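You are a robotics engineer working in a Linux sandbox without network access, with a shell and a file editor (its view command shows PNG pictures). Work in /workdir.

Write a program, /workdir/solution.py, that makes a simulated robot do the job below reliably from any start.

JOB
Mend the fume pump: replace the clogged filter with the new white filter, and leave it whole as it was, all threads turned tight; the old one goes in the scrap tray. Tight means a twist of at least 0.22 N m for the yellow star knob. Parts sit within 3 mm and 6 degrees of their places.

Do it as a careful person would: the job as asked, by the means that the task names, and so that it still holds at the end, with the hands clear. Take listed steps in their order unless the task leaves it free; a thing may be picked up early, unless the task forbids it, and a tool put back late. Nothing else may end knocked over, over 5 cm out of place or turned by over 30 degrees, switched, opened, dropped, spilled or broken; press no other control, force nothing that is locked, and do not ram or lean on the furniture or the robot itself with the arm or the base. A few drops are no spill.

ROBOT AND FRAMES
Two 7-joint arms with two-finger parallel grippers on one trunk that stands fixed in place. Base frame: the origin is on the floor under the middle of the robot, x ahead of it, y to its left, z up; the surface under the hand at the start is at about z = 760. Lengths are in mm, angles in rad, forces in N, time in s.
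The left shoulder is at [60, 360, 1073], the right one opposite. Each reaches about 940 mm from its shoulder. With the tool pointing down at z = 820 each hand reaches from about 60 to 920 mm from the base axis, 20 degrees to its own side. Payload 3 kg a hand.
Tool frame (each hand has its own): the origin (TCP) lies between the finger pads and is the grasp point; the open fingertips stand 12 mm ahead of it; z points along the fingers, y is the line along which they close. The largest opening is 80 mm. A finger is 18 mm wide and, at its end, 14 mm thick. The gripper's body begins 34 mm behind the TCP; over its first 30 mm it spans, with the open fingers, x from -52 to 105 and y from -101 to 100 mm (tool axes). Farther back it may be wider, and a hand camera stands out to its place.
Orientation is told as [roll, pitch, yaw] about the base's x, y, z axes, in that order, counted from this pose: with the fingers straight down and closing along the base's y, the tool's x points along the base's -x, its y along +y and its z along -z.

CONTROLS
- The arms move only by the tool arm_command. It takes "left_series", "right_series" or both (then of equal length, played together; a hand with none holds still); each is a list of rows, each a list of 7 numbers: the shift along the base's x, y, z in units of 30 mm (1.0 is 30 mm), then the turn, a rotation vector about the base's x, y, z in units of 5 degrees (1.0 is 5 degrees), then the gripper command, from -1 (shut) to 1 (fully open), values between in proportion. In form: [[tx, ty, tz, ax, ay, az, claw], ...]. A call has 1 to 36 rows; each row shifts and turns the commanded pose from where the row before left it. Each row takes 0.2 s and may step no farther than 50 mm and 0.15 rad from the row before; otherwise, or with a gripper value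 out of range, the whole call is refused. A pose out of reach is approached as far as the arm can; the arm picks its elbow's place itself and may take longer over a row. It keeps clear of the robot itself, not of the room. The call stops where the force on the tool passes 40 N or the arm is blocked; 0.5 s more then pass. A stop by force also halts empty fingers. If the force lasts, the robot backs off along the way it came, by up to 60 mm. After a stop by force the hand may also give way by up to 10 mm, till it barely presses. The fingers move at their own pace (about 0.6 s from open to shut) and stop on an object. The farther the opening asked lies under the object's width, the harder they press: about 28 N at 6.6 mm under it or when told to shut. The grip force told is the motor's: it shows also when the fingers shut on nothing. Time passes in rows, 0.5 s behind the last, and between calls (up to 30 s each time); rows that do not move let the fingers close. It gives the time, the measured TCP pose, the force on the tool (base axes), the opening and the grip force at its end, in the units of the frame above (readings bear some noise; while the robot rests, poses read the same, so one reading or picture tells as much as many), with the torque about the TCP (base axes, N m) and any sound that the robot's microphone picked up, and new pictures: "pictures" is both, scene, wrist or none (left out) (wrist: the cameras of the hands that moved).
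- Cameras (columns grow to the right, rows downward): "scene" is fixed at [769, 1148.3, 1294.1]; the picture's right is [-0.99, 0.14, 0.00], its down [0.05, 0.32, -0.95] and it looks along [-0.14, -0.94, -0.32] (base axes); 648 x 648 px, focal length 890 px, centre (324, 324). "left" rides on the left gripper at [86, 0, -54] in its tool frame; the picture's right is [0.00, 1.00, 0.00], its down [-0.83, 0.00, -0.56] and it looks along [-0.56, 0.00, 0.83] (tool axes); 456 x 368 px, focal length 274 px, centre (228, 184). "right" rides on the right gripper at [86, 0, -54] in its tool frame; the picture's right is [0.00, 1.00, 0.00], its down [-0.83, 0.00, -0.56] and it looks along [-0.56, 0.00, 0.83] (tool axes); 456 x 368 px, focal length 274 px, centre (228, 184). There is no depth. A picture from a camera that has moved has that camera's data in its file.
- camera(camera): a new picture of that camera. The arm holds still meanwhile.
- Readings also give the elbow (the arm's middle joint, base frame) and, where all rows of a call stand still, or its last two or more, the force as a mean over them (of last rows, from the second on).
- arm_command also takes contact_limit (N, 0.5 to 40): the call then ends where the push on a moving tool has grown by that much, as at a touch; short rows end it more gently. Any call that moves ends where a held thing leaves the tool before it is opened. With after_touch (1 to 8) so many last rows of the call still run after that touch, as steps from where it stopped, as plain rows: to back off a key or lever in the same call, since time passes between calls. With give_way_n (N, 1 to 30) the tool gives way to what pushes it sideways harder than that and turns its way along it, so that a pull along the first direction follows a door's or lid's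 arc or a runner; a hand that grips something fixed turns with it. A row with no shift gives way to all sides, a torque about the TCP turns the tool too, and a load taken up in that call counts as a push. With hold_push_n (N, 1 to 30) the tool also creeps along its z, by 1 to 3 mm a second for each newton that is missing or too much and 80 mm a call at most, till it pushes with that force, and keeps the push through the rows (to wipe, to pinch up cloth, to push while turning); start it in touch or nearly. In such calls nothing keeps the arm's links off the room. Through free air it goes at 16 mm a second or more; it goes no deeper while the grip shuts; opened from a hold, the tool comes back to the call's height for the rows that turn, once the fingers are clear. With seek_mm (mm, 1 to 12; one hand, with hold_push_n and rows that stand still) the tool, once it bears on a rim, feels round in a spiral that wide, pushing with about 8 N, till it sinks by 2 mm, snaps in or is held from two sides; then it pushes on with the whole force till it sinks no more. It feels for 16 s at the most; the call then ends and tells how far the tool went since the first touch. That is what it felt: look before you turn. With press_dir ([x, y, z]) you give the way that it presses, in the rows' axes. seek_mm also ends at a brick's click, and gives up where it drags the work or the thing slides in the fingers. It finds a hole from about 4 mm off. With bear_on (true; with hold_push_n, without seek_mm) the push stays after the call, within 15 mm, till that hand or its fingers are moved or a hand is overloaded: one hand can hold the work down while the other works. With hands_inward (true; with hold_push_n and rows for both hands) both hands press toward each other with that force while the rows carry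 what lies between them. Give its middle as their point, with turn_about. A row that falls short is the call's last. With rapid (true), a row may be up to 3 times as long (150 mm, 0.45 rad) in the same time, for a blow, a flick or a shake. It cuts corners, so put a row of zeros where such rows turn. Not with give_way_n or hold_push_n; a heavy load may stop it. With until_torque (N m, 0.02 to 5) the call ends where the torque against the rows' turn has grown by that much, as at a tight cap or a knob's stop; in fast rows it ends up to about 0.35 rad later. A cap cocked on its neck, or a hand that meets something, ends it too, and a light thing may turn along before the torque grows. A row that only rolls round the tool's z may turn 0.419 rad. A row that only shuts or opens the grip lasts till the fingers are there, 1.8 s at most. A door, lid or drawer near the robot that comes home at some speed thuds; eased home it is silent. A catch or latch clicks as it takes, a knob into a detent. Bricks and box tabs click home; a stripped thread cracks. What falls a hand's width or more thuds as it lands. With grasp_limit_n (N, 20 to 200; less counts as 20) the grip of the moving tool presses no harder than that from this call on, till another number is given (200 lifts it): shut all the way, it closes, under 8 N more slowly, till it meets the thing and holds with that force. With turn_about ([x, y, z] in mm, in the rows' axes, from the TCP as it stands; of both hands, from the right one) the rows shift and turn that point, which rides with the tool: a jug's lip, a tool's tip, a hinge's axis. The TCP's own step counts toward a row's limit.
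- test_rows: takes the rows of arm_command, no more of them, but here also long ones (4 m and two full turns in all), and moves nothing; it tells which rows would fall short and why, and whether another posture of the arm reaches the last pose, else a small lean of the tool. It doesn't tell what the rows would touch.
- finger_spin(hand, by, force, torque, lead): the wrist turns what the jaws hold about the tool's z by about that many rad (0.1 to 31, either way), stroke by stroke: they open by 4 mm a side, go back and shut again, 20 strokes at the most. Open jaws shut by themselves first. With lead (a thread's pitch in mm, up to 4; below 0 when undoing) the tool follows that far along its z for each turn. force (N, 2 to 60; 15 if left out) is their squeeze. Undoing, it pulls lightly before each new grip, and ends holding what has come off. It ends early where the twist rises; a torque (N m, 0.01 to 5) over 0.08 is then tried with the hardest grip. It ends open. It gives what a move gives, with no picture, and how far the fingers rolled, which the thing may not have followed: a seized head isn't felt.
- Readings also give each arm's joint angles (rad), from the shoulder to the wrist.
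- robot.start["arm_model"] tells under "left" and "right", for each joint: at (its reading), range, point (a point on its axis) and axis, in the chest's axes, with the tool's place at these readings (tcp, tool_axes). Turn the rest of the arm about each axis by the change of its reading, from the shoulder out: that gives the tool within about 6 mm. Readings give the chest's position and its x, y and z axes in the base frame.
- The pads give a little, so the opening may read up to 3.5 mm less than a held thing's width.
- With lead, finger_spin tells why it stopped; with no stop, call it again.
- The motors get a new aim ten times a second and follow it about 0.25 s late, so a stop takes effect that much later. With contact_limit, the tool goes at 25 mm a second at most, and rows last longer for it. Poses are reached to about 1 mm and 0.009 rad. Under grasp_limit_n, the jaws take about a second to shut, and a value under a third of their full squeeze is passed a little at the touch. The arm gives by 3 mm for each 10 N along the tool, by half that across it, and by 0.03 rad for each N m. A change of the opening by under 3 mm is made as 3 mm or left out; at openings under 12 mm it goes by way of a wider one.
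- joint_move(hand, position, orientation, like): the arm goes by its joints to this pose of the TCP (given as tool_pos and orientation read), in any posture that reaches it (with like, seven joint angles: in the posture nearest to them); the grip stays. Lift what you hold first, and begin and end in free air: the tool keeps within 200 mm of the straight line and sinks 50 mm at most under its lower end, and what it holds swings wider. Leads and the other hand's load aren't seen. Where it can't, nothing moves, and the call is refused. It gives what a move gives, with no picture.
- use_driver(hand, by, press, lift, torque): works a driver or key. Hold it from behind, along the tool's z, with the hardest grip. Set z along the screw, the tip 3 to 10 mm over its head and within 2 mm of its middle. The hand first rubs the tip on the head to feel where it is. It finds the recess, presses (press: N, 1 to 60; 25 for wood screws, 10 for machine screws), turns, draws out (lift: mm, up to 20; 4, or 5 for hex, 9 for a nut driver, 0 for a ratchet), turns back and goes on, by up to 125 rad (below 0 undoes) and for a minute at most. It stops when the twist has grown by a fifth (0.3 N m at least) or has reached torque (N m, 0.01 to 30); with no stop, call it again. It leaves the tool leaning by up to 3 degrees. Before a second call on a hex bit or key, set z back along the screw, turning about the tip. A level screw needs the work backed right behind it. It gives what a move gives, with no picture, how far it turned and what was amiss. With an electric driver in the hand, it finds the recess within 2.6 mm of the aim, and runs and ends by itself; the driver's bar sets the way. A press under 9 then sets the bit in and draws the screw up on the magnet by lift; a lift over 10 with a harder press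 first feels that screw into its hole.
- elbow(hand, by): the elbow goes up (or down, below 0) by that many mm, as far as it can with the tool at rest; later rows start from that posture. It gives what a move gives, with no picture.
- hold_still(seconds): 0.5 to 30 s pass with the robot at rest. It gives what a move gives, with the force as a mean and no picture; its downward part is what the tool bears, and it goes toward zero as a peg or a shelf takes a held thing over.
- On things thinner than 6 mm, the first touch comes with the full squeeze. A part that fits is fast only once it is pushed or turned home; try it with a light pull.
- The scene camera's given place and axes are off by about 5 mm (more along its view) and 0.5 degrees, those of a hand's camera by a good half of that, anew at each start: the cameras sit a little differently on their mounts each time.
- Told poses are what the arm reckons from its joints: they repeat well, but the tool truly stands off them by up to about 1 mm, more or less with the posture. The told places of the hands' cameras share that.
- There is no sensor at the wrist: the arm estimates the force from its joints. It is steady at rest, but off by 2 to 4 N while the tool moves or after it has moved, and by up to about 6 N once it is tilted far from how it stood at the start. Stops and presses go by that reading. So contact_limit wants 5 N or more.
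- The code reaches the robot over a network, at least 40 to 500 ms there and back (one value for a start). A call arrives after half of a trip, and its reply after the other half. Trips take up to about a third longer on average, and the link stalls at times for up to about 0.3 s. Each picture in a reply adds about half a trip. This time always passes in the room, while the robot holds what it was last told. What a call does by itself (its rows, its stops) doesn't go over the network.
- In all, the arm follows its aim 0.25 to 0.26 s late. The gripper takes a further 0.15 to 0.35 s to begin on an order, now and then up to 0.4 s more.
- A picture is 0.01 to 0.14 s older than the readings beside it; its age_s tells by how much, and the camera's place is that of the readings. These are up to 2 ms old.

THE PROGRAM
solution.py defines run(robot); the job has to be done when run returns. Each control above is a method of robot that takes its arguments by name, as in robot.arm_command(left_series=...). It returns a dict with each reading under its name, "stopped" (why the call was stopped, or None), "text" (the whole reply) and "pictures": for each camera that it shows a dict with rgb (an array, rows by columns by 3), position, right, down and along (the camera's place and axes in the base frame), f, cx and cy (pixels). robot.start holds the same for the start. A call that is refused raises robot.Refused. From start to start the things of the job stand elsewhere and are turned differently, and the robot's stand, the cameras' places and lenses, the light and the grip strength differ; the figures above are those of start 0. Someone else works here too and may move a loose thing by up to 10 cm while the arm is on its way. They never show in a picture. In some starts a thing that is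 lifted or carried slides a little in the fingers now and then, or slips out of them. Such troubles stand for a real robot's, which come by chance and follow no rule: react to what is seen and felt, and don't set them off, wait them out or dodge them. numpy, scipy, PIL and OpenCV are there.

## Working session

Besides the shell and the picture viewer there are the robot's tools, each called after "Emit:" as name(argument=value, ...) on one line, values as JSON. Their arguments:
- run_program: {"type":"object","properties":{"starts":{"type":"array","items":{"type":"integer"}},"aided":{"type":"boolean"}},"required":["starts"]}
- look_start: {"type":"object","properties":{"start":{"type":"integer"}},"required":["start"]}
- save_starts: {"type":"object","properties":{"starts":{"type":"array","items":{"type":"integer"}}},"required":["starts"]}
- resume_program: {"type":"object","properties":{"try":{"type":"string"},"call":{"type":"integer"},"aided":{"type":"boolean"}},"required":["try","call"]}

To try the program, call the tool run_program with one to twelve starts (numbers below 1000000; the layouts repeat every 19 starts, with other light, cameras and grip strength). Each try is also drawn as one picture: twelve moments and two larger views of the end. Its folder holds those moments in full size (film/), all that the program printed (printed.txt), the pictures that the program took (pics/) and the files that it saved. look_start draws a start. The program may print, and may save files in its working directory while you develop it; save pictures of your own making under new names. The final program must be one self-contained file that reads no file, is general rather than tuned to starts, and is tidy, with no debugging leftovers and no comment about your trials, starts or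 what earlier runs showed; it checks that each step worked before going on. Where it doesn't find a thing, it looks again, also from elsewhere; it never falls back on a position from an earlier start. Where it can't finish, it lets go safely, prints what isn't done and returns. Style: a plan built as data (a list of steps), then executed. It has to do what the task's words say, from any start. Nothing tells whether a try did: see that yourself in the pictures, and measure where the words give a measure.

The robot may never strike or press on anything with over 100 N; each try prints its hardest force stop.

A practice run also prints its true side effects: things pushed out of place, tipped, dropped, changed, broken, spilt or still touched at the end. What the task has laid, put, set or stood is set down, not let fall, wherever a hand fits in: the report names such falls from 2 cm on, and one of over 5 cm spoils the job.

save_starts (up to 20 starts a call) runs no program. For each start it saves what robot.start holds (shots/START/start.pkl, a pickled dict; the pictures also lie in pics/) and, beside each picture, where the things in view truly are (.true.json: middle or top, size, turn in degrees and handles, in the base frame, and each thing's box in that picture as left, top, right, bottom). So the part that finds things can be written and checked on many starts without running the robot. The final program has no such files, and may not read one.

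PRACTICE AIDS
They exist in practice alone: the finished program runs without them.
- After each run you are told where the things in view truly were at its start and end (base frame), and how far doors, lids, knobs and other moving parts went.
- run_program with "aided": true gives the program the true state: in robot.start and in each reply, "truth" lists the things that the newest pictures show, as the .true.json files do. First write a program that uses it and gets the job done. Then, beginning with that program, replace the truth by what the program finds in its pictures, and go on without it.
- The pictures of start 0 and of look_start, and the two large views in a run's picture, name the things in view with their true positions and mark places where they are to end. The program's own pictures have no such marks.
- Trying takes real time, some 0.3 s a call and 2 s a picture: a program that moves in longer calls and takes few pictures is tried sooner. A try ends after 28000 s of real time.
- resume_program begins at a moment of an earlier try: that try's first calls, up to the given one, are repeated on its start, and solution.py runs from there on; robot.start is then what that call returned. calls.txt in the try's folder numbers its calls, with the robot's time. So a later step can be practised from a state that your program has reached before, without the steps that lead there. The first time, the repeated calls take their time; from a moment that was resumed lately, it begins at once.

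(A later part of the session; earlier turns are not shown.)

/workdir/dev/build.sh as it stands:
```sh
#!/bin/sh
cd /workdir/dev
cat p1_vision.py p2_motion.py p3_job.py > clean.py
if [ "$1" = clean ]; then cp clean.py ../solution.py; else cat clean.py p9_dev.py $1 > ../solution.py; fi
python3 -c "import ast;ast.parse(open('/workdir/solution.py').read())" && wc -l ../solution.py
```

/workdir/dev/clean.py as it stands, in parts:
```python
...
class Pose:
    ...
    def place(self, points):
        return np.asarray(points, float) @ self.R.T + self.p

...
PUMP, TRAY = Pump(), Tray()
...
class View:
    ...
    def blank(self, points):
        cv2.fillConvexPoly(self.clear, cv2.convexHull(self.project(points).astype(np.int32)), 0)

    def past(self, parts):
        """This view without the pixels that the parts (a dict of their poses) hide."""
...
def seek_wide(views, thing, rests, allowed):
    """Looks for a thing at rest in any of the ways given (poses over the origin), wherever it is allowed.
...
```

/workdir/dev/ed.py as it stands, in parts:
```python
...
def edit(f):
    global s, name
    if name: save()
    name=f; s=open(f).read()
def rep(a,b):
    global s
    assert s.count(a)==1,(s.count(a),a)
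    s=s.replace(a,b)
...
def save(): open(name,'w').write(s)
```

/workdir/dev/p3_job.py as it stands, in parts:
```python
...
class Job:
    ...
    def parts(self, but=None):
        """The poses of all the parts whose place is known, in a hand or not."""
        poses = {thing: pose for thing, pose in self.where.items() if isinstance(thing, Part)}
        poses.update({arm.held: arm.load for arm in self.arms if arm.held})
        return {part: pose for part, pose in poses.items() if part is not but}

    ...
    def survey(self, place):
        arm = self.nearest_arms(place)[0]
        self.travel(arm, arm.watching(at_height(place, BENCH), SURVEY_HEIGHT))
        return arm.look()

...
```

```bash
cd /workdir/dev; sed -n 1,340p p3_job.py
```

```text
# ---------------------------------------------------------------- the job

SEEN, FOUND = 0.45, 0.58     # ratings that count where a thing is expected, and anywhere else
TRIES = 7                    # for each step
HOVER = 45.0                 # height over a grip from which the last look is taken
SURVEY_HEIGHT = 1090.0
LOOKOUTS = grid((660, 480, 860), (-80, 250, -420), (BENCH,))
ROUND_ABOUT = np.array([(0, 0, 0), (0, -160, 0), (0, 160, 0), (130, 0, 0), (0, -340, 0)])
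ANY_LEAN = (0, 15, -15, 22, 30, -30, -40, -48)
THREAD = 2200.0              # about as far as the knob turns from the start of its thread till it is home
LAST_STRETCH = 500.0         # so far from home the knob is turned on in short steps
TIGHT = 0.38                 # twist to turn the knob to: well over what is asked, as the readings are noisy


class Gauge:
    """Judges the twist on the knob from the noisy readings at the ends of the strokes."""

    def __init__(self):
        self.readings = [0.0]
        self.stops = 0         # strokes in a row that the robot has stopped; their readings tell nothing

    def read(self, arm):
        self.stops = self.stops + 1 if arm.stopped else 0
        if not arm.stopped:
            self.readings.append(arm.read("ft_torque")[2])

    def mean(self, count):
        """The mean of the last readings, over that of the knob running free."""
        return np.sum(self.readings[-count:]) / count - np.clip(np.median(self.readings), 0, 0.15)

    @property
    def rising(self):
        return self.stops > 0 or max(self.mean(1), self.mean(2), self.mean(3)) > 0.13

    @property
    def tight(self):
        return self.mean(2) > TIGHT + 0.15 or self.mean(4) > TIGHT or self.mean(8) > TIGHT - 0.07


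class Job:
    def __init__(self, robot):
        self.arms = [Arm(robot, "right"), Arm(robot, "left")]
        self.at_work = set(self.arms)
        self.ready = set()     # the hands whose cameras are calibrated
        self.where = {}        # the pose of each thing whose place is known and that is in no hand
        self.stand = None      # where the pump stood at the start
        self.lost = {}         # the place where each missing part was last
        self.bench = np.empty((0, 3))   # free places on the bench: x, y and the room round them
        self.unwound = 0.0     # how far the knob is turned back from home
        self.on_thread = True
        self.failures = 0      # of the present step

    # -- what is where

    def seat(self, part):
        """The pose of a part on the stud."""
        rise = PUMP.pitch * np.clip(self.unwound, 0, THREAD) / 360 if part is KNOB else 0
        return self.where[PUMP].shifted((part.seat + rise) * UP)

    def goal(self, part):
        return self.where[TRAY].shifted(TRAY.floor * UP) if part is OLD else self.seat(part)

    def on_stud(self, place):
        return apart(place, self.where[PUMP].p) < 25 and place[2] > BENCH + PUMP.top + 2

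    def seated(self, part):
        return part in self.where and self.on_stud(self.where[part].p)

    def in_tray(self, part):
        middle = self.where[TRAY].local(self.where[part].place(part.height / 2 * UP)) if part in self.where else None
        return middle is not None and np.all(np.abs(middle) < TRAY.inside)

    def holder(self, part):
        return next((arm for arm in self.arms if arm.held is part), None)

    def parts(self, but=None):
        """The poses of all the parts whose place is known, in a hand or not."""
        poses = {thing: pose for thing, pose in self.where.items() if isinstance(thing, Part)}
        poses.update({arm.held: arm.load for arm in self.arms if arm.held})
        return {part: pose for part, pose in poses.items() if part is not but}

    def note(self, base, pose, trust=0.5):
        """Takes over a new sighting of the pump or the tray, together with the parts that it bears."""
        old = self.where[base]
        if apart(old.p, pose.p) < 2.5:
            pose = upright(old.p + trust * (pose.p - old.p), BENCH, pose.heading)
        borne = filter(self.seated if base is PUMP else self.in_tray, self.parts())
        self.where.update({part: pose @ old.inverse() @ self.where[part] for part in borne})
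        self.where[base] = pose

    # -- getting about

    def safe_height(self, arm, part=None):
        """The height of the tool point at which the hand and its load pass over everything."""
        part = part or arm.held
        if part is None:
            return BENCH + KNOB.seat + KNOB.height + 30
        hang = arm.tool.p[2] - arm.foot if part is arm.held else part.grip_height
        return BENCH + PUMP.height + hang + 22

    def go_over(self, arm, goal):
        here = arm.stance
        dip = max(stance.p[2] - stance.underside[:, 2].min() for stance in (here, goal))
        z = max(self.safe_height(arm), BENCH + PUMP.height + dip + 18)
        if apart(here.p, goal.p) < 12 and abs(here.yaw - goal.yaw) < 15:
            arm.move(goal)
        else:
            arm.move(*[stance.at_least(z) for stance in (here, goal) if stance.p[2] < z - 2], goal)

    def travel(self, arm, goal):
        """Brings a hand to a stance over the top of everything, with the other hand out of the way."""
        for other in self.at_work - {arm}:
            self.go_over(other, other.home)
        self.at_work = {arm}
        if arm.wound_up and apart(arm.tool.p, goal.p) > 12:
            self.go_over(arm, arm.home)
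            arm.unwind()
        self.go_over(arm, goal)

    def nearest_arms(self, place):
        """The hands in order of preference for a place; one that holds a part stays in charge."""
        return sorted(self.arms, key=lambda arm: (arm.held is None, apart(arm.shoulder, place) - 50 * arm.sense))

    # -- looking

    def survey(self, place):
        arm = self.nearest_arms(place)[0]
        self.travel(arm, arm.watching(at_height(place, BENCH), SURVEY_HEIGHT))
        return arm.look()

    def search(self, thing, places, allowed):
        """Looks for a standing thing from above each of the places in turn, till it is found."""
        rests = [upright((0, 0), BENCH, heading) for heading in headings(thing)]
        for place in places:
            pose, rating = seek_wide([self.survey(place).past(self.parts(but=thing))], thing, rests, allowed)
            if rating > (SEEN if thing is PUMP else FOUND):
                return pose
        raise Trouble(f"the {thing.name} is nowhere to be seen")

    def look_round(self, part, place):
        """Looks at a place from two sides for a part that may lie in any way.  Gives its pose and the rating."""
        arm, views = self.nearest_arms(place)[0], []
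        if arm not in self.ready:
            self.prepare(arm)
        for swing in (-35, 65):
            yaw = arm.bearing(place) + arm.sense * swing
            self.travel(arm, arm.watching(at_height(place, BENCH + 30), 1030, yaw, slant=27))
            views.append(arm.look())
        loose = {other: pose for other, pose in self.parts().items() if not self.seated(other)}
        return seek_fallen(views, part, place, self.where[PUMP], loose)

    def locate(self, part, last):
        """The pose of a part that has been moved or has fallen; it is sought where it was last, then round about."""
        for place in last + ROUND_ABOUT:
            pose, rating = self.look_round(part, place)
            if rating > SEEN and apart(pose.p, place) > 90:
                pose, rating = self.look_round(part, pose.p)
            if rating > FOUND:
                pose = upright(pose.p, pose.p[2], pose.heading) if pose.tilt < 7 else pose
                gap = lowest(part, pose) - BENCH
                return pose.shifted(-gap * UP) if gap < 1.5 else pose
        raise Trouble(f"the {part.name} is nowhere to be seen")

    def find_lost(self):
        for part, last in list(self.lost.items()):
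            self.where[part] = self.locate(part, last)
            del self.lost[part]

    def look_afresh(self, part):
        self.lost[part] = self.where.pop(part).p
        self.find_lost()

    def sight_base(self, view, base):
        """Tells whether a picture shows the pump or the tray about where it was, and notes its place."""
        pose, rating = seek_near(view.past(self.parts()), base, self.where[base])
        if rating > SEEN:
            self.note(base, pose)
        return rating > SEEN

    def find_base_again(self, base):
        last = self.where[base].p
        self.note(base, self.search(base, last + ROUND_ABOUT, lambda places: apart(places, last) < 170))

    def sight(self, arm, part):
        """Checks in a close look whether a part is about where it should be; if not, finds it again."""
        view, before = arm.look(), self.where[part]
        pump_seen = self.seated(part) and self.sight_base(view, PUMP)
        pose, rating = seek_near(view, part, self.where[part])
        if rating > SEEN - 0.12 * pump_seen:
            centred = pump_seen and part.bore < 5 and pose.tilt < 1 and apart(pose.p, self.where[PUMP].p) < 3
            self.where[part] = upright(self.where[PUMP].p, pose.p[2], pose.heading) if centred else pose
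            return apart(before.p, pose.p) < 8
        if self.seated(part) and not pump_seen:
            self.find_base_again(PUMP)
        if apart(self.where[part].p, before.p) < 8:
            self.look_afresh(part)
        return False

    def sight_held(self, arm):
        """Checks how the part lies between the fingers.  Gives the picture."""
        view = arm.look()
        pose, rating = seek_held(view, arm.held, arm.load)
        if rating > SEEN:
            arm.in_hand = arm.tool.inverse() @ pose
        return view

    def approach(self, arm, base):
        """Carries the held part up to the pump or the tray, and checks where both are."""
        for _ in range(3):
            lean = arm.carrying(arm.load.p, 0).lean
            self.travel(arm, arm.watching(self.where[base].place(base.mark), self.safe_height(arm),
                                          lean=lean, slant=max(lean, 0) + base.slant))
            if self.sight_base(self.sight_held(arm), base):
                return
            self.find_base_again(base)
        raise Trouble(f"the {base.name} does not stay in its place")

    def calibrate_hand(self, arm):
        """Learns how the hand's camera sits on its mount, from views of the pump from several sides."""
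        label = self.where[PUMP].place((-5, 50, PUMP.top))
        stack = [part for part in (KNOB, COVER, DISC, OLD) if self.seated(part)]
        top = [part for part in stack[:1] if np.linalg.norm(self.where[part].p - self.seat(part).p) < 1.5]
        sightings = []
        for swing, z in ((165, 985), (15, 1010), (-60, 975), (110, 1020), (-20, 1000)):
            yaw, lean = arm.bearing(label) + arm.sense * swing, 6 if swing < 90 else -15
            self.travel(arm, arm.watching(label, z, yaw, lean, slant=22 + lean))
            picture = arm.look()
            for thing in (PUMP, *top):
                view = picture.past(self.parts()) if thing is PUMP else picture
                pose, rating = seek_near(view, thing, self.where[thing], 18)
                if rating < SEEN - 0.06:
                    break
                sightings.append((view, thing, pose))
            if sum(thing is PUMP for _, thing, _ in sightings) == 3:
                arm.mount, pose = calibrate(sightings)
                self.note(PUMP, pose, trust=1)
                return
        self.find_base_again(PUMP)
        raise Trouble("the pump is not clearly seen from all sides")

    def prepare(self, arm):
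        """Gets a hand ready for work: calibrates its camera and maps the free bench on its side of the pump."""
        self.calibrate_hand(arm)
        self.travel(arm, arm.watching(self.where[PUMP].p + (0, -100 - 300 * arm.sense, 0), SURVEY_HEIGHT))
        self.bench = np.r_[self.bench, free_bench(arm.look())]
        self.ready.add(arm)

    # -- choosing how to stand

    def handy_yaw(self, arm, place):
        """The yaw to prefer over a place; it changes from try to try."""
        return arm.bearing(place) + arm.sense * (0, 0, 50, -40)[self.failures % 4]

    def low_over_clutter(self, stance):
        """Tells whether the hand's body comes close to the bench where that is not known to be free."""
        low = stance.underside[stance.underside[:, 2] < BENCH + 20]
        return any(np.all(apart(self.bench, point) > 5) for point in low)

    def first_clear(self, arm, part, stances, pose):
        """The first of the stances for a part at a pose that is in reach and clear of all things, or None."""
        on_stud, z = self.on_stud(pose.p), self.safe_height(arm, part)
        points = [there.place(thing.solid) for thing, there in self.where.items()
                  if thing is not part and not (on_stud and self.seated(thing))]
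        points = np.concatenate(points if on_stud else points + [self.where[PUMP].place(PUMP.stud)])
        beside = points[points[:, 2] > lowest(part, pose) + 3]
        spread = part.opening(pose.upside_down) / 2 + 18
        fingers = ((-12, -spread, -34), (12, spread, FINGERTIP))
        return next((stance for stance in sorted(stances, key=self.low_over_clutter)
                     if arm.reaches(stance, stance.at_least(z)) and stance.underside[:, 2].min() > BENCH + 6
                     and stance.clearance(points, HAND_BODY) > 7 and stance.clearance(beside, fingers) > 4), None)

    def grip_stance(self, arm, part, pose, leans, yaw=None):
        """The handiest stance in which to take a part at a pose, or None.

        A part on its side is taken across its axis, the knob best by its flats, and an overturned part by its foot.
        """
        def awkwardness(stance):
            in_hand = stance.pose.inverse() @ pose
            lean = righting_lean(in_hand)
            lean, wish = (wrap(180 - lean), 15) if pose.upside_down else (lean, part.leans[0])
            tilt_left = abs(lean - bearable(lean, BENCH + part.grip_height))
            return max(tilt_left - 10, 0) + 0.25 * abs(stance.lean) + 0.3 * abs(lean - wish) \
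                + 80 * abs(in_hand.R[1, 2]) + 0.01 * abs(stance.yaw - yaw) + 40 * (stance.yaw not in square)

        yaw = self.handy_yaw(arm, pose.p) if yaw is None else yaw
        yaws = square = arm.yaws(pose.p)
        on_side = 35 < pose.tilt < 160
        if on_side or part is KNOB:
            first, period = (direction(pose.R[:, 2]), 180) if on_side else (pose.heading, 60)
            square = np.arange(yaws[0] + (first - yaws[0]) % period, yaws[-1], period)
            yaws = square if on_side else np.r_[square, yaws]
        point = pose.place((part.foot_grip - FINGERTIP if pose.upside_down else part.grip_height) * UP)
        stances = [Stance(point, angle, lean).tips_over(lowest(part, pose) + 4.5) for lean in leans for angle in yaws]
        stances = [stance for stance in stances if stance.clearance(pose.place(part.solid), HAND_BODY) > 3]
        return self.first_clear(arm, part, sorted(stances, key=awkwardness), pose)

    def put_stance(self, arm, place, yaw=None):
        """A stance in which the held part stands at a place, or None."""
        yaw = self.handy_yaw(arm, place) if yaw is None else yaw
        stances = (arm.carrying(place, angle) for angle in sorted(arm.yaws(place), key=lambda angle: abs(angle - yaw)))
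        return self.first_clear(arm, arm.held, stances, upright(place, place[2]))

    def stroke_range(self, arm, lean):
        """The lowest and highest yaw between which a hand can turn the knob, a whole number of lobes apart."""
        place = at_height(self.where[PUMP].p, BENCH + KNOB.seat + KNOB.grip_height)
        yaws = [yaw for yaw in arm.yaws(place) if arm.reaches(Stance(place, yaw, lean))] or [0]
        return yaws[0], yaws[0] + (yaws[-1] - yaws[0] + 1) // 60 * 60

    def choose_grip(self, part, pose, goal=None):
        """The hand and stance with which to take a part at a pose (and bring it straight to a goal), or None."""
        if goal:
            choices = [(lean,) for lean in part.leans if pose.tilt < 3]
        else:
            choices = [part.leans if self.on_stud(pose.p) else ANY_LEAN]
        for arm in self.nearest_arms((goal or pose).p):
            for leans in choices:
                stance = self.grip_stance(arm, part, pose, leans)
                if stance and (not goal or self.grip_stance(arm, part, goal, leans)
                               and (part is not KNOB or np.ptp(self.stroke_range(arm, *leans)) > 100)):
                    return arm, stance
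        return None

    def parking(self, arm):
        """A place on free bench for the held part, from which it can go on to its goal."""
        part, room = arm.held, self.bench[:, 2]
        cost = apart(self.bench, self.where[PUMP].p) + 4 * np.maximum(95 - room, 0)
        cost += 100 * (arm.sense * (self.bench[:, 1] - self.where[PUMP].p[1]) > 0)
        free = (room > 55) & (arm.sense * self.bench[:, 1] < 250)
        for thing, pose in self.where.items():
            if not self.seated(thing):
                cost += 4 * np.maximum(70 + part.height + thing.height - apart(self.bench, pose.p), 0)
                free &= apart(self.bench, pose.p) > part.radius + thing.radius + 45
        for xy in self.bench[free][np.argsort(cost[free])][::5]:
            pose = upright(xy, BENCH)
            if self.put_stance(arm, pose.p) and self.choose_grip(part, pose, self.goal(part)):
                return pose.p
        raise Trouble(f"there is no free place for the {part.name}")
```

```bash
cd /workdir/dev; sed -n 341,670p p3_job.py; cat p9_dev.py; cat ed.py
```

```text
    # -- taking and letting go

    def take(self, part, goal=None):
        """Closes a hand on a part, after a close look at it; gives that hand."""
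        for _ in range(6):
            pose = self.where[part]
            arm, stance = self.choose_grip(part, pose, goal) or (None, None)
            if arm is None:
                self.make_room(part)
                continue
            unready = set(self.arms if pose.upside_down else [arm]) - self.ready
            if unready:
                self.prepare(unready.pop())
                continue
            arm.opening = part.opening(pose.upside_down)
            self.travel(arm, stance.raised(HOVER))
            stance = self.sight(arm, part) and self.grip_stance(arm, part, self.where[part], [stance.lean], stance.yaw)
            if stance:
                self.travel(arm, stance.raised(HOVER - 15))
                if not arm.feel(stance.p[2], force=8):
                    raise Trouble(f"the hand met something on its way down to the {part.name}")
                self.grip(arm, part)
                return arm
        raise Trouble(f"the {part.name} does not stay in its place")

    def make_room(self, part):
        """Sets aside a loose part that is in the way of a part that no hand can take."""
        for other, pose in sorted(self.parts(but=part).items(), key=lambda item: apart(item[1].p, self.where[part].p)):
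            loose = not (self.seated(other) or self.in_tray(other))
            if self.failures and loose and apart(pose.p, self.where[part].p) < 140 and self.choose_grip(other, pose):
                return self.set_aside(other)
        raise Trouble(f"no hand can take the {part.name} as it lies")

    def grip(self, arm, part):
        arm.grip(part, self.where[part], self.where[part].upside_down)
        del self.where[part]

    def release(self, arm, place):
        """Opens the hand on a part that stands at a place."""
        self.where[arm.held] = upright(place, place[2], arm.load.heading)
        arm.let_go()

    def leave(self, arm, z):
        """Lets go of a part that rests at height z, lifts the hand off it and checks how it stands."""
        part, tilt = arm.held, arm.load.tilt
        self.release(arm, at_height(arm.load.p, z))
        arm.move(arm.stance.raised(HOVER))
        if tilt > 10:
            self.look_afresh(part)
        else:
            self.sight(arm, part)

    def hold(self, part, goal=None):
        """Gives the hand that holds a part clear of the stud, taking the part up first if need be."""
        arm = self.holder(part) or self.take(part, goal)
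        rise = BENCH + PUMP.height + 8 - arm.foot
        if self.on_stud(arm.load.p) and rise > 3 and not arm.feel(arm.tool.p[2] + rise, force=10, step=5):
            raise Trouble(f"the {part.name} does not come off the stud")
        return arm

    def turn_over(self, giver):
        """Passes a part that is held by its foot to the other hand, fingertips to fingertips.  Gives that hand."""
        part, taker = giver.held, next(arm for arm in self.arms if arm is not giver)
        offer = Stance(at_height(self.where[PUMP].p + (-60, -150, 0), 1050), 90 * giver.sense, 90)
        self.travel(giver, replace(offer, lean=0))
        giver.move(offer)
        giver.settle()
        meet = Stance(giver.load.place(max(part.grip_height, part.foot_grip + FINGERTIP + 4) * UP), -offer.yaw, 90)
        self.at_work.add(taker)
        taker.opening = part.opening()
        taker.move(replace(meet.backed_off(140), lean=0), meet.backed_off(140), meet.backed_off(30))
        taker.play(taker.stance.towards(meet, 4), contact_limit=8)
        taker.grip(part, giver.load)
        giver.let_go()
        giver.move(offer.backed_off(60))
        self.travel(taker, replace(meet, lean=righting_lean(taker.in_hand)))
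        return taker

    def line_up(self, arm, place, rise, yaw=None):
        """Holds the part upright so far over a place, however it lies in the fingers.  Gives the picture taken."""
        def go(rise, yaw):
            stance = self.put_stance(arm, place, yaw)
            if stance is None:
                raise Trouble(f"the {arm.held.name} cannot be brought to its place as it is held")
            self.travel(arm, stance.raised(rise))

        go(rise + 12, yaw)
        view = self.sight_held(arm)
        go(rise, arm.stance.yaw)
        return view

    def lower(self, arm, z, slack=0.0):
        """Lowers the held part till it rests, and tells whether its foot is then down at height z."""
        return arm.feel(arm.tool.p[2] + z + slack - arm.foot, below=slack + 8) and bool(arm.stopped)

    def set_down(self, arm, z):
        if not self.lower(arm, z, slack=8):
            raise Trouble(f"the {arm.held.name} does not come to rest where it should")
        self.leave(arm, z)

    def put_on_stud(self, arm, yaw=None):
        """Lowers the held part over the stud until it rests on its seat."""
        self.approach(arm, PUMP)
        seat = self.seat(arm.held).p
        self.line_up(arm, seat, BENCH + PUMP.height + 10 - seat[2], yaw)
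        for _ in range(3):
            if self.lower(arm, seat[2]):
                return
            if not arm.stopped:
                break
            self.sight_held(arm)
            if arm.load.p[2] > seat[2] + 2.5:
                arm.send([arm.aim] * 2, hold_push_n=8, seek_mm=4, press_dir=[0, 0, -1])
            if abs(arm.load.p[2] - seat[2]) < 2.5:
                return
        raise Trouble(f"the {arm.held.name} does not go down the stud to its seat")

    def fetch(self, part):
        """Gives the hand that holds a part for its goal.  If need be, the part is first stood on free bench."""
        if self.holder(part) or not self.choose_grip(part, self.where[part], self.goal(part)):
            self.set_aside(part)
        return self.hold(part, self.goal(part))

    # -- turning the knob

    def knob_lean(self, arm):
        return next(lean for lean in KNOB.leans if np.ptp(self.stroke_range(arm, lean)) > 100 or lean == KNOB.leans[-1])

    def stroke(self, arm, by, **options):
        """Turns the held knob on its thread, giving way to the stud.  A long stroke also shows where that is."""
        before = arm.tool.p
        turned = arm.twist(by, give_way_n=2, **options)
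        self.unwound += turned
        if abs(turned) > 100:
            self.note(PUMP, upright((before + arm.tool.p) / 2, BENCH, self.where[PUMP].heading))

    def regrip(self, arm, yaw):
        """Lets go of the knob on the stud, turns the hand by whole lobes towards a yaw and takes the knob again."""
        here, seat = arm.stance.yaw, self.seat(KNOB).p
        self.release(arm, seat)
        arm.twist(np.copysign((abs(yaw - here) + 5) // 60 * 60, yaw - here),
                  Stance(seat + KNOB.grip_height * UP, here, self.knob_lean(arm)))
        self.grip(arm, KNOB)

    def slide_back(self, arm):
        """Brings the pump back by its knob if the strokes have made it creep over the bench."""
        creep = self.where[PUMP].p - self.stand
        if 1.5 < np.linalg.norm(creep) < 12:
            arm.play(arm.stance.towards(replace(arm.stance, p=arm.aim.p - creep), 1))
            self.note(PUMP, self.where[PUMP].shifted(-creep), trust=1)

    def lifts_off(self, arm):
        """Pulls lightly at the knob; it stays in the raised hand if it is off its thread."""
        start = arm.stance
        self.on_thread = not arm.feel(start.p[2] + 14, force=6, step=1.5)
        if self.on_thread:
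            arm.move(start)
        else:
            self.unwound = THREAD
        return not self.on_thread

    def start_thread(self, arm):
        """Sets the held knob on the stud and turns it under a light push until its thread has caught."""
        low, high = self.stroke_range(arm, self.knob_lean(arm))
        self.put_on_stud(arm, high)
        self.stroke(arm, max(low - arm.stance.yaw, -150), rate=6, hold_push_n=4, until_torque=0.35)
        if self.lifts_off(arm):
            raise Trouble(f"the {KNOB.name} has not caught the thread")

    # -- the steps of the plan

    def find(self, thing):
        """Finds one of the things that stand about at the start."""
        if thing is PUMP:
            self.where = {PUMP: self.search(PUMP, LOOKOUTS, lambda places: places[:, 0] > 0)}
            self.where.update({part: self.seat(part) for part in (OLD, DISC, COVER, KNOB)})
            for arm in self.arms:
                arm.back = self.where[PUMP].p[0] + 180
            self.prepare(self.arms[0])
            self.stand = self.where[PUMP].p
            return
        pump = self.where[PUMP].p
        sides = [pump + (0, -230, 0), pump + (0, 230, 0)][::1 if thing is NEW else -1]
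        self.where[thing] = self.search(thing, [*sides, *LOOKOUTS],
                                        lambda places: (apart(places, pump) > 70) & (apart(places, pump) < 450))

    def unscrew(self, knob):
        if not self.holder(knob) and not self.seated(knob):
            self.on_thread, self.unwound = False, THREAD
            return
        arm = self.holder(knob) or self.take(knob, self.seat(knob))
        low, high = self.stroke_range(arm, self.knob_lean(arm))
        for _ in range(int(2 * THREAD / max(high - low, 60))):
            self.stroke(arm, high - arm.stance.yaw)
            if self.unwound > THREAD - 200 and self.lifts_off(arm):
                return
            self.regrip(arm, low)
        raise Trouble(f"the {knob.name} does not come off its thread")

    def set_aside(self, part):
        """Stands a part upright on free bench.  One that lies on its side may need more than one go."""
        for _ in range(4):
            arm = self.hold(part)
            if arm.by_foot:
                arm = self.turn_over(arm)
            self.line_up(arm, self.parking(arm), 35)
            self.set_down(arm, BENCH)
            if self.where[part].tilt < 3:
                return
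        raise Trouble(f"the {part.name} does not stand upright")

    def discard(self, part):
        if not self.in_tray(part):
            arm = self.fetch(part)
            self.approach(arm, TRAY)
            view = self.line_up(arm, self.goal(part).p, 40)
            if seek_near(view.past(self.parts()), TRAY, self.where[TRAY])[1] < SEEN:
                raise Trouble(f"the {TRAY.name} is not under the {part.name}")
            self.set_down(arm, BENCH + TRAY.floor)
        if not self.in_tray(part):
            raise Trouble(f"the {part.name} is not in the {TRAY.name}")

    def install(self, part):
        arm = self.fetch(part)
        self.put_on_stud(arm)
        self.leave(arm, self.seat(part).p[2])
        if np.linalg.norm(self.where[part].p - self.seat(part).p) > 3 or self.where[part].tilt > 5:
            raise Trouble(f"the {part.name} does not sit in its place")

    def screw_on(self, knob):
        if not self.on_thread:
            self.start_thread(self.fetch(knob))
        arm = self.holder(knob) or self.take(knob, self.seat(knob))
        low, high = self.stroke_range(arm, self.knob_lean(arm))
        gauge = Gauge()
        while not gauge.tight:
            if self.unwound < -THREAD / 2 or gauge.stops > 12:
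                raise Trouble(f"the {knob.name} does not come tight")
            if arm.stance.yaw < low + 5:
                self.regrip(arm, high)
                self.slide_back(arm)
            if gauge.rising:   # the hand no longer gives way, so that it keeps the pump in its place
                self.unwound += arm.twist(-4, until_torque=0.35)
            else:
                self.stroke(arm, -min(max(20, self.unwound - LAST_STRETCH), arm.stance.yaw - low), until_torque=0.35)
            gauge.read(arm)
        if self.unwound > LAST_STRETCH:
            self.unscrew(knob)
            raise Trouble(f"the {knob.name} went tight before it was home")
        self.leave(arm, self.seat(knob).p[2])

    def let_go(self, _):
        """Puts down whatever is in a hand, and gives up what is lost."""
        self.lost.clear()
        for arm in self.arms:
            if arm.held is KNOB and self.on_thread:
                self.release(arm, self.seat(KNOB).p)
            elif arm.held and self.failures < 2:
                self.set_aside(arm.held)
            elif arm.held:
                arm.feel(BENCH)
                self.release(arm, arm.load.p)

    def withdraw(self, _):
        for arm in self.at_work:
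            self.go_over(arm, arm.home)

    # -- carrying out a plan

    def recover(self):
        """Gets the empty hands clear and finds what has been lost, ready for another try."""
        for arm in self.at_work:
            if arm.has_lost_hold():
                self.lost[arm.held], arm.held = arm.tool.p, None
            if not arm.held:
                arm.jaws(80)
                arm.move(arm.stance.at_least(self.safe_height(arm)))
        self.find_lost()

    def carry_out(self, plan):
        """Takes the steps in their order, each in several tries if need be.  Gives those that are left undone."""
        for number, step in enumerate(plan):
            for self.failures in range(TRIES):
                try:
                    if self.failures:
                        self.recover()
                    step.action(self, step.thing)
                    break
                except Trouble as trouble:
                    print(f"Trouble with the step '{step.aim}': {trouble}.")
            else:
                return plan[number:]
        return []


Step = namedtuple("Step", "aim action thing")

PLAN = [
    Step("find the pump", Job.find, PUMP),
    Step("find the scrap tray", Job.find, TRAY),
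    Step("find the new filter", Job.find, NEW),
    Step("unscrew the knob", Job.unscrew, KNOB),
    Step("set the knob aside", Job.set_aside, KNOB),
    Step("set the cover aside", Job.set_aside, COVER),
    Step("set the clamp disc aside", Job.set_aside, DISC),
    Step("put the clogged filter in the scrap tray", Job.discard, OLD),
    Step("fit the new filter", Job.install, NEW),
    Step("put the clamp disc back", Job.install, DISC),
    Step("put the cover back", Job.install, COVER),
    Step("screw the knob on tight", Job.screw_on, KNOB),
]
RETREAT = [
    Step("put down what is held", Job.let_go, None),
    Step("take the hands away", Job.withdraw, None),
]


def run(robot):
    job = Job(robot)
    undone = job.carry_out(PLAN) + job.carry_out(RETREAT)
    print("Not done: " + "; ".join(step.aim for step in undone) + "." if undone else "The pump is mended.")


# ================================================================ development logging
import pickle, traceback, builtins, zlib, io, time as _time
_LOG, _PICS, _TRUTH, _LAST = [], [], {}, {}
np.set_printoptions(suppress=True, precision=1, linewidth=200)
def _log(*a): _LOG.append(f"[{_LAST.get('time_s', 0):.1f} #{_LAST.get('n', 0)}] " + " ".join(str(x) for x in a))
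def _take(r):
    _LAST['time_s'] = r['time_s']; _LAST['n'] = _LAST.get('n', -1) + 1
    t = r.get('truth')
    if t:
        if isinstance(t, dict): t = t.get('things', t)
        for x in t:
            if 'centre' in x: _TRUTH[x['name']] = dict(x, n=_LAST['n'])
def _true(thing):
    t = _TRUTH.get(getattr(thing, 'name', ''))
    if not t: return ''
    return f"TRUE{'' if t['n'] == _LAST['n'] else '(old)'} {t['centre']} yaw {t['yaw']} tilt {t['tilt']}"
class _Robot:
    def __init__(s, r): s.r = r; s.start = r.start; s.Refused = r.Refused; _take(r.start)
    def __getattr__(s, name):
        f = getattr(s.r, name)
        def call(**kw):
            if name == 'joint_move':
                r = f(**kw); _take(r); h = kw['hand']; _log('  UNWIND', h, r[h + '_tool_pos'], r[h + '_joint angles'], r['stopped']); builtins.print('unwind', h); return r
            h = kw.get('camera') or ('left' if 'left_series' in kw else 'right')
            goal = [a.aim.p for a in _LAST['job'].arms if a.side == h][0] + 30 * np.sum(kw[h + '_series'], 0)[:3]
            r = f(**kw); _take(r)
            if kw.get('pictures') == 'wrist':
                p = dict(r['pictures'][h]); p['rgb'] = cv2.imencode('.png', np.asarray(p['rgb']))[1].tobytes()
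                _PICS.append(dict(n=_LAST['n'], side=h, picture=p, truth=dict(_TRUTH), mount=[a.mount for a in _LAST['job'].arms if a.side == h][0],
                                  where={k.name: (v.R, v.p.copy()) for k, v in {**_LAST['job'].where, **_LAST['job'].parts()}.items()},
                                  **{k: r[h + '_' + k] for k in ('tool_pos', 'orientation', 'finger_gap')}))
                _log('  pic', len(_PICS) - 1, h, r[h + '_tool_pos'], 'gap', r[h + '_finger_gap'])
            else:
                opts = {k: v for k, v in kw.items() if k not in ('left_series', 'right_series', 'pictures')}
                extra = ' '.join(l for l in r['text'].split('chest axes')[1].split(']]')[1].strip().split('\n') if not l.startswith(('stop', 'force stops')))[:200] if 'chest axes' in r['text'] else ''
                _log('  ', h[0], len(kw.get(h + '_series', [])), opts or '', r[h + '_tool_pos'], np.degrees(r[h + '_orientation']), 'F', r[h + '_force'], 'T', r[h + '_ft_torque'][2], 'gap', r[h + '_finger_gap'], 'J', np.array(r[h + '_joint angles'])[[0, 1, 2, 4]], '' if opts else f"e{r[h + '_tool_pos'] - goal}", (r['stopped'] or '')[:90], extra)
            return r
        return call
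def _wrap_seek(name):
    f = globals()[name]
    def g(view, thing, *a, **k):
        t = _time.process_time(); pose, r = f(view, thing, *a, **k)
        c = None if pose is None else pose.place(thing.height / 2 * UP)
        _log(name, thing.name, c, '' if pose is None else f"head {pose.heading:.0f} tilt {pose.tilt:.1f}", f"r={r:.2f} ({_time.process_time() - t:.1f}s)", _true(thing))
        return pose, r
    globals()[name] = g
_seek_wide = seek_wide
for _n in ('seek_near', 'seek_wide', 'seek_held', 'seek_fallen'): _wrap_seek(_n)
_logged_wide = seek_wide
def seek_wide(views, *a): return (_seek_wide if len(views) > 1 else _logged_wide)(views, *a)
_calibrate = calibrate
def calibrate(s):
    m, p = _calibrate(s); _log('CAL', np.round(m, 2).tolist(), p.p, round(p.heading, 1), [t.name[0] for _, t, _ in s], _true(DISC)); return m, p
def _step(step):
    def action(job, thing):
        _LAST['job'] = job; _log('STEP', step.aim); return step.action(job, thing)
    return step._replace(action=action)
PLAN = [_step(s) for s in PLAN]
def print(*a):
    _log('PRINT', *a); builtins.print(f"[{_LAST['time_s']:.0f}]", *a)
_run = run
def run(robot):
    try: _run(_Robot(robot))
    except BaseException:
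        _LOG.append(traceback.format_exc()); builtins.print(traceback.format_exc()[-600:])
    finally:
        open('log.txt', 'w').write('\n'.join(_LOG) + '\n'); pickle.dump(_PICS, open('pics.pkl', 'wb'))
s=name=None
def edit(f):
    global s, name
    if name: save()
    name=f; s=open(f).read()
def rep(a,b):
    global s
    assert s.count(a)==1,(s.count(a),a)
    s=s.replace(a,b)
def between(a,b,new):
    global s
    i=s.index(a); j=s.index(b,i); s=s[:i]+new+s[j:]
def save(): open(name,'w').write(s)
```

```bash
cd /workdir/dev; python3 - <<'E'
from ed import *
import ed
edit('p3_job.py')
rep('''            pose, rating = seek_wide([self.survey(place).past(self.parts(but=thing))], thing, rests, allowed)
''','''            view = self.survey(place).past(self.parts(but=thing))
            if thing is not PUMP:   # its label is as yellow as the tray
                view.blank(self.where[PUMP].place(PUMP.solid))
            pose, rating = seek_wide([view], thing, rests, allowed)
''')
save()
E
./build.sh; time OMP_NUM_THREADS=1 timeout 550 python3 mock.py 0 9 10 2>&1 | tail -20
```

```text
1548 ../solution.py
The pump is mended.
0 [735.  20.] t=534 calls=247 pics=40 tq=0.48 fir(-54,-176)y18l30 dir(-90,-295)y8l0 cor(-55,-455)y-7l0 knr(10,-295)y7l0
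The pump is mended.
9 [785.  20.] t=786 calls=320 pics=40 tq=0.44 fir(-1,-122)y60l30 dir(50,-240)y-40l15 cor(15,-410)y-2l15 knr(-45,-250)y11l15
The pump is mended.
10 [785. -80.] t=534 calls=248 pics=40 tq=0.48 fir(-93,-177)y9l30 dir(30,-155)y69l0 cor(-50,-420)y-12l0 knr(15,-260)y2l0
real	0m21.839s
user	0m21.159s
sys	0m0.668s
```

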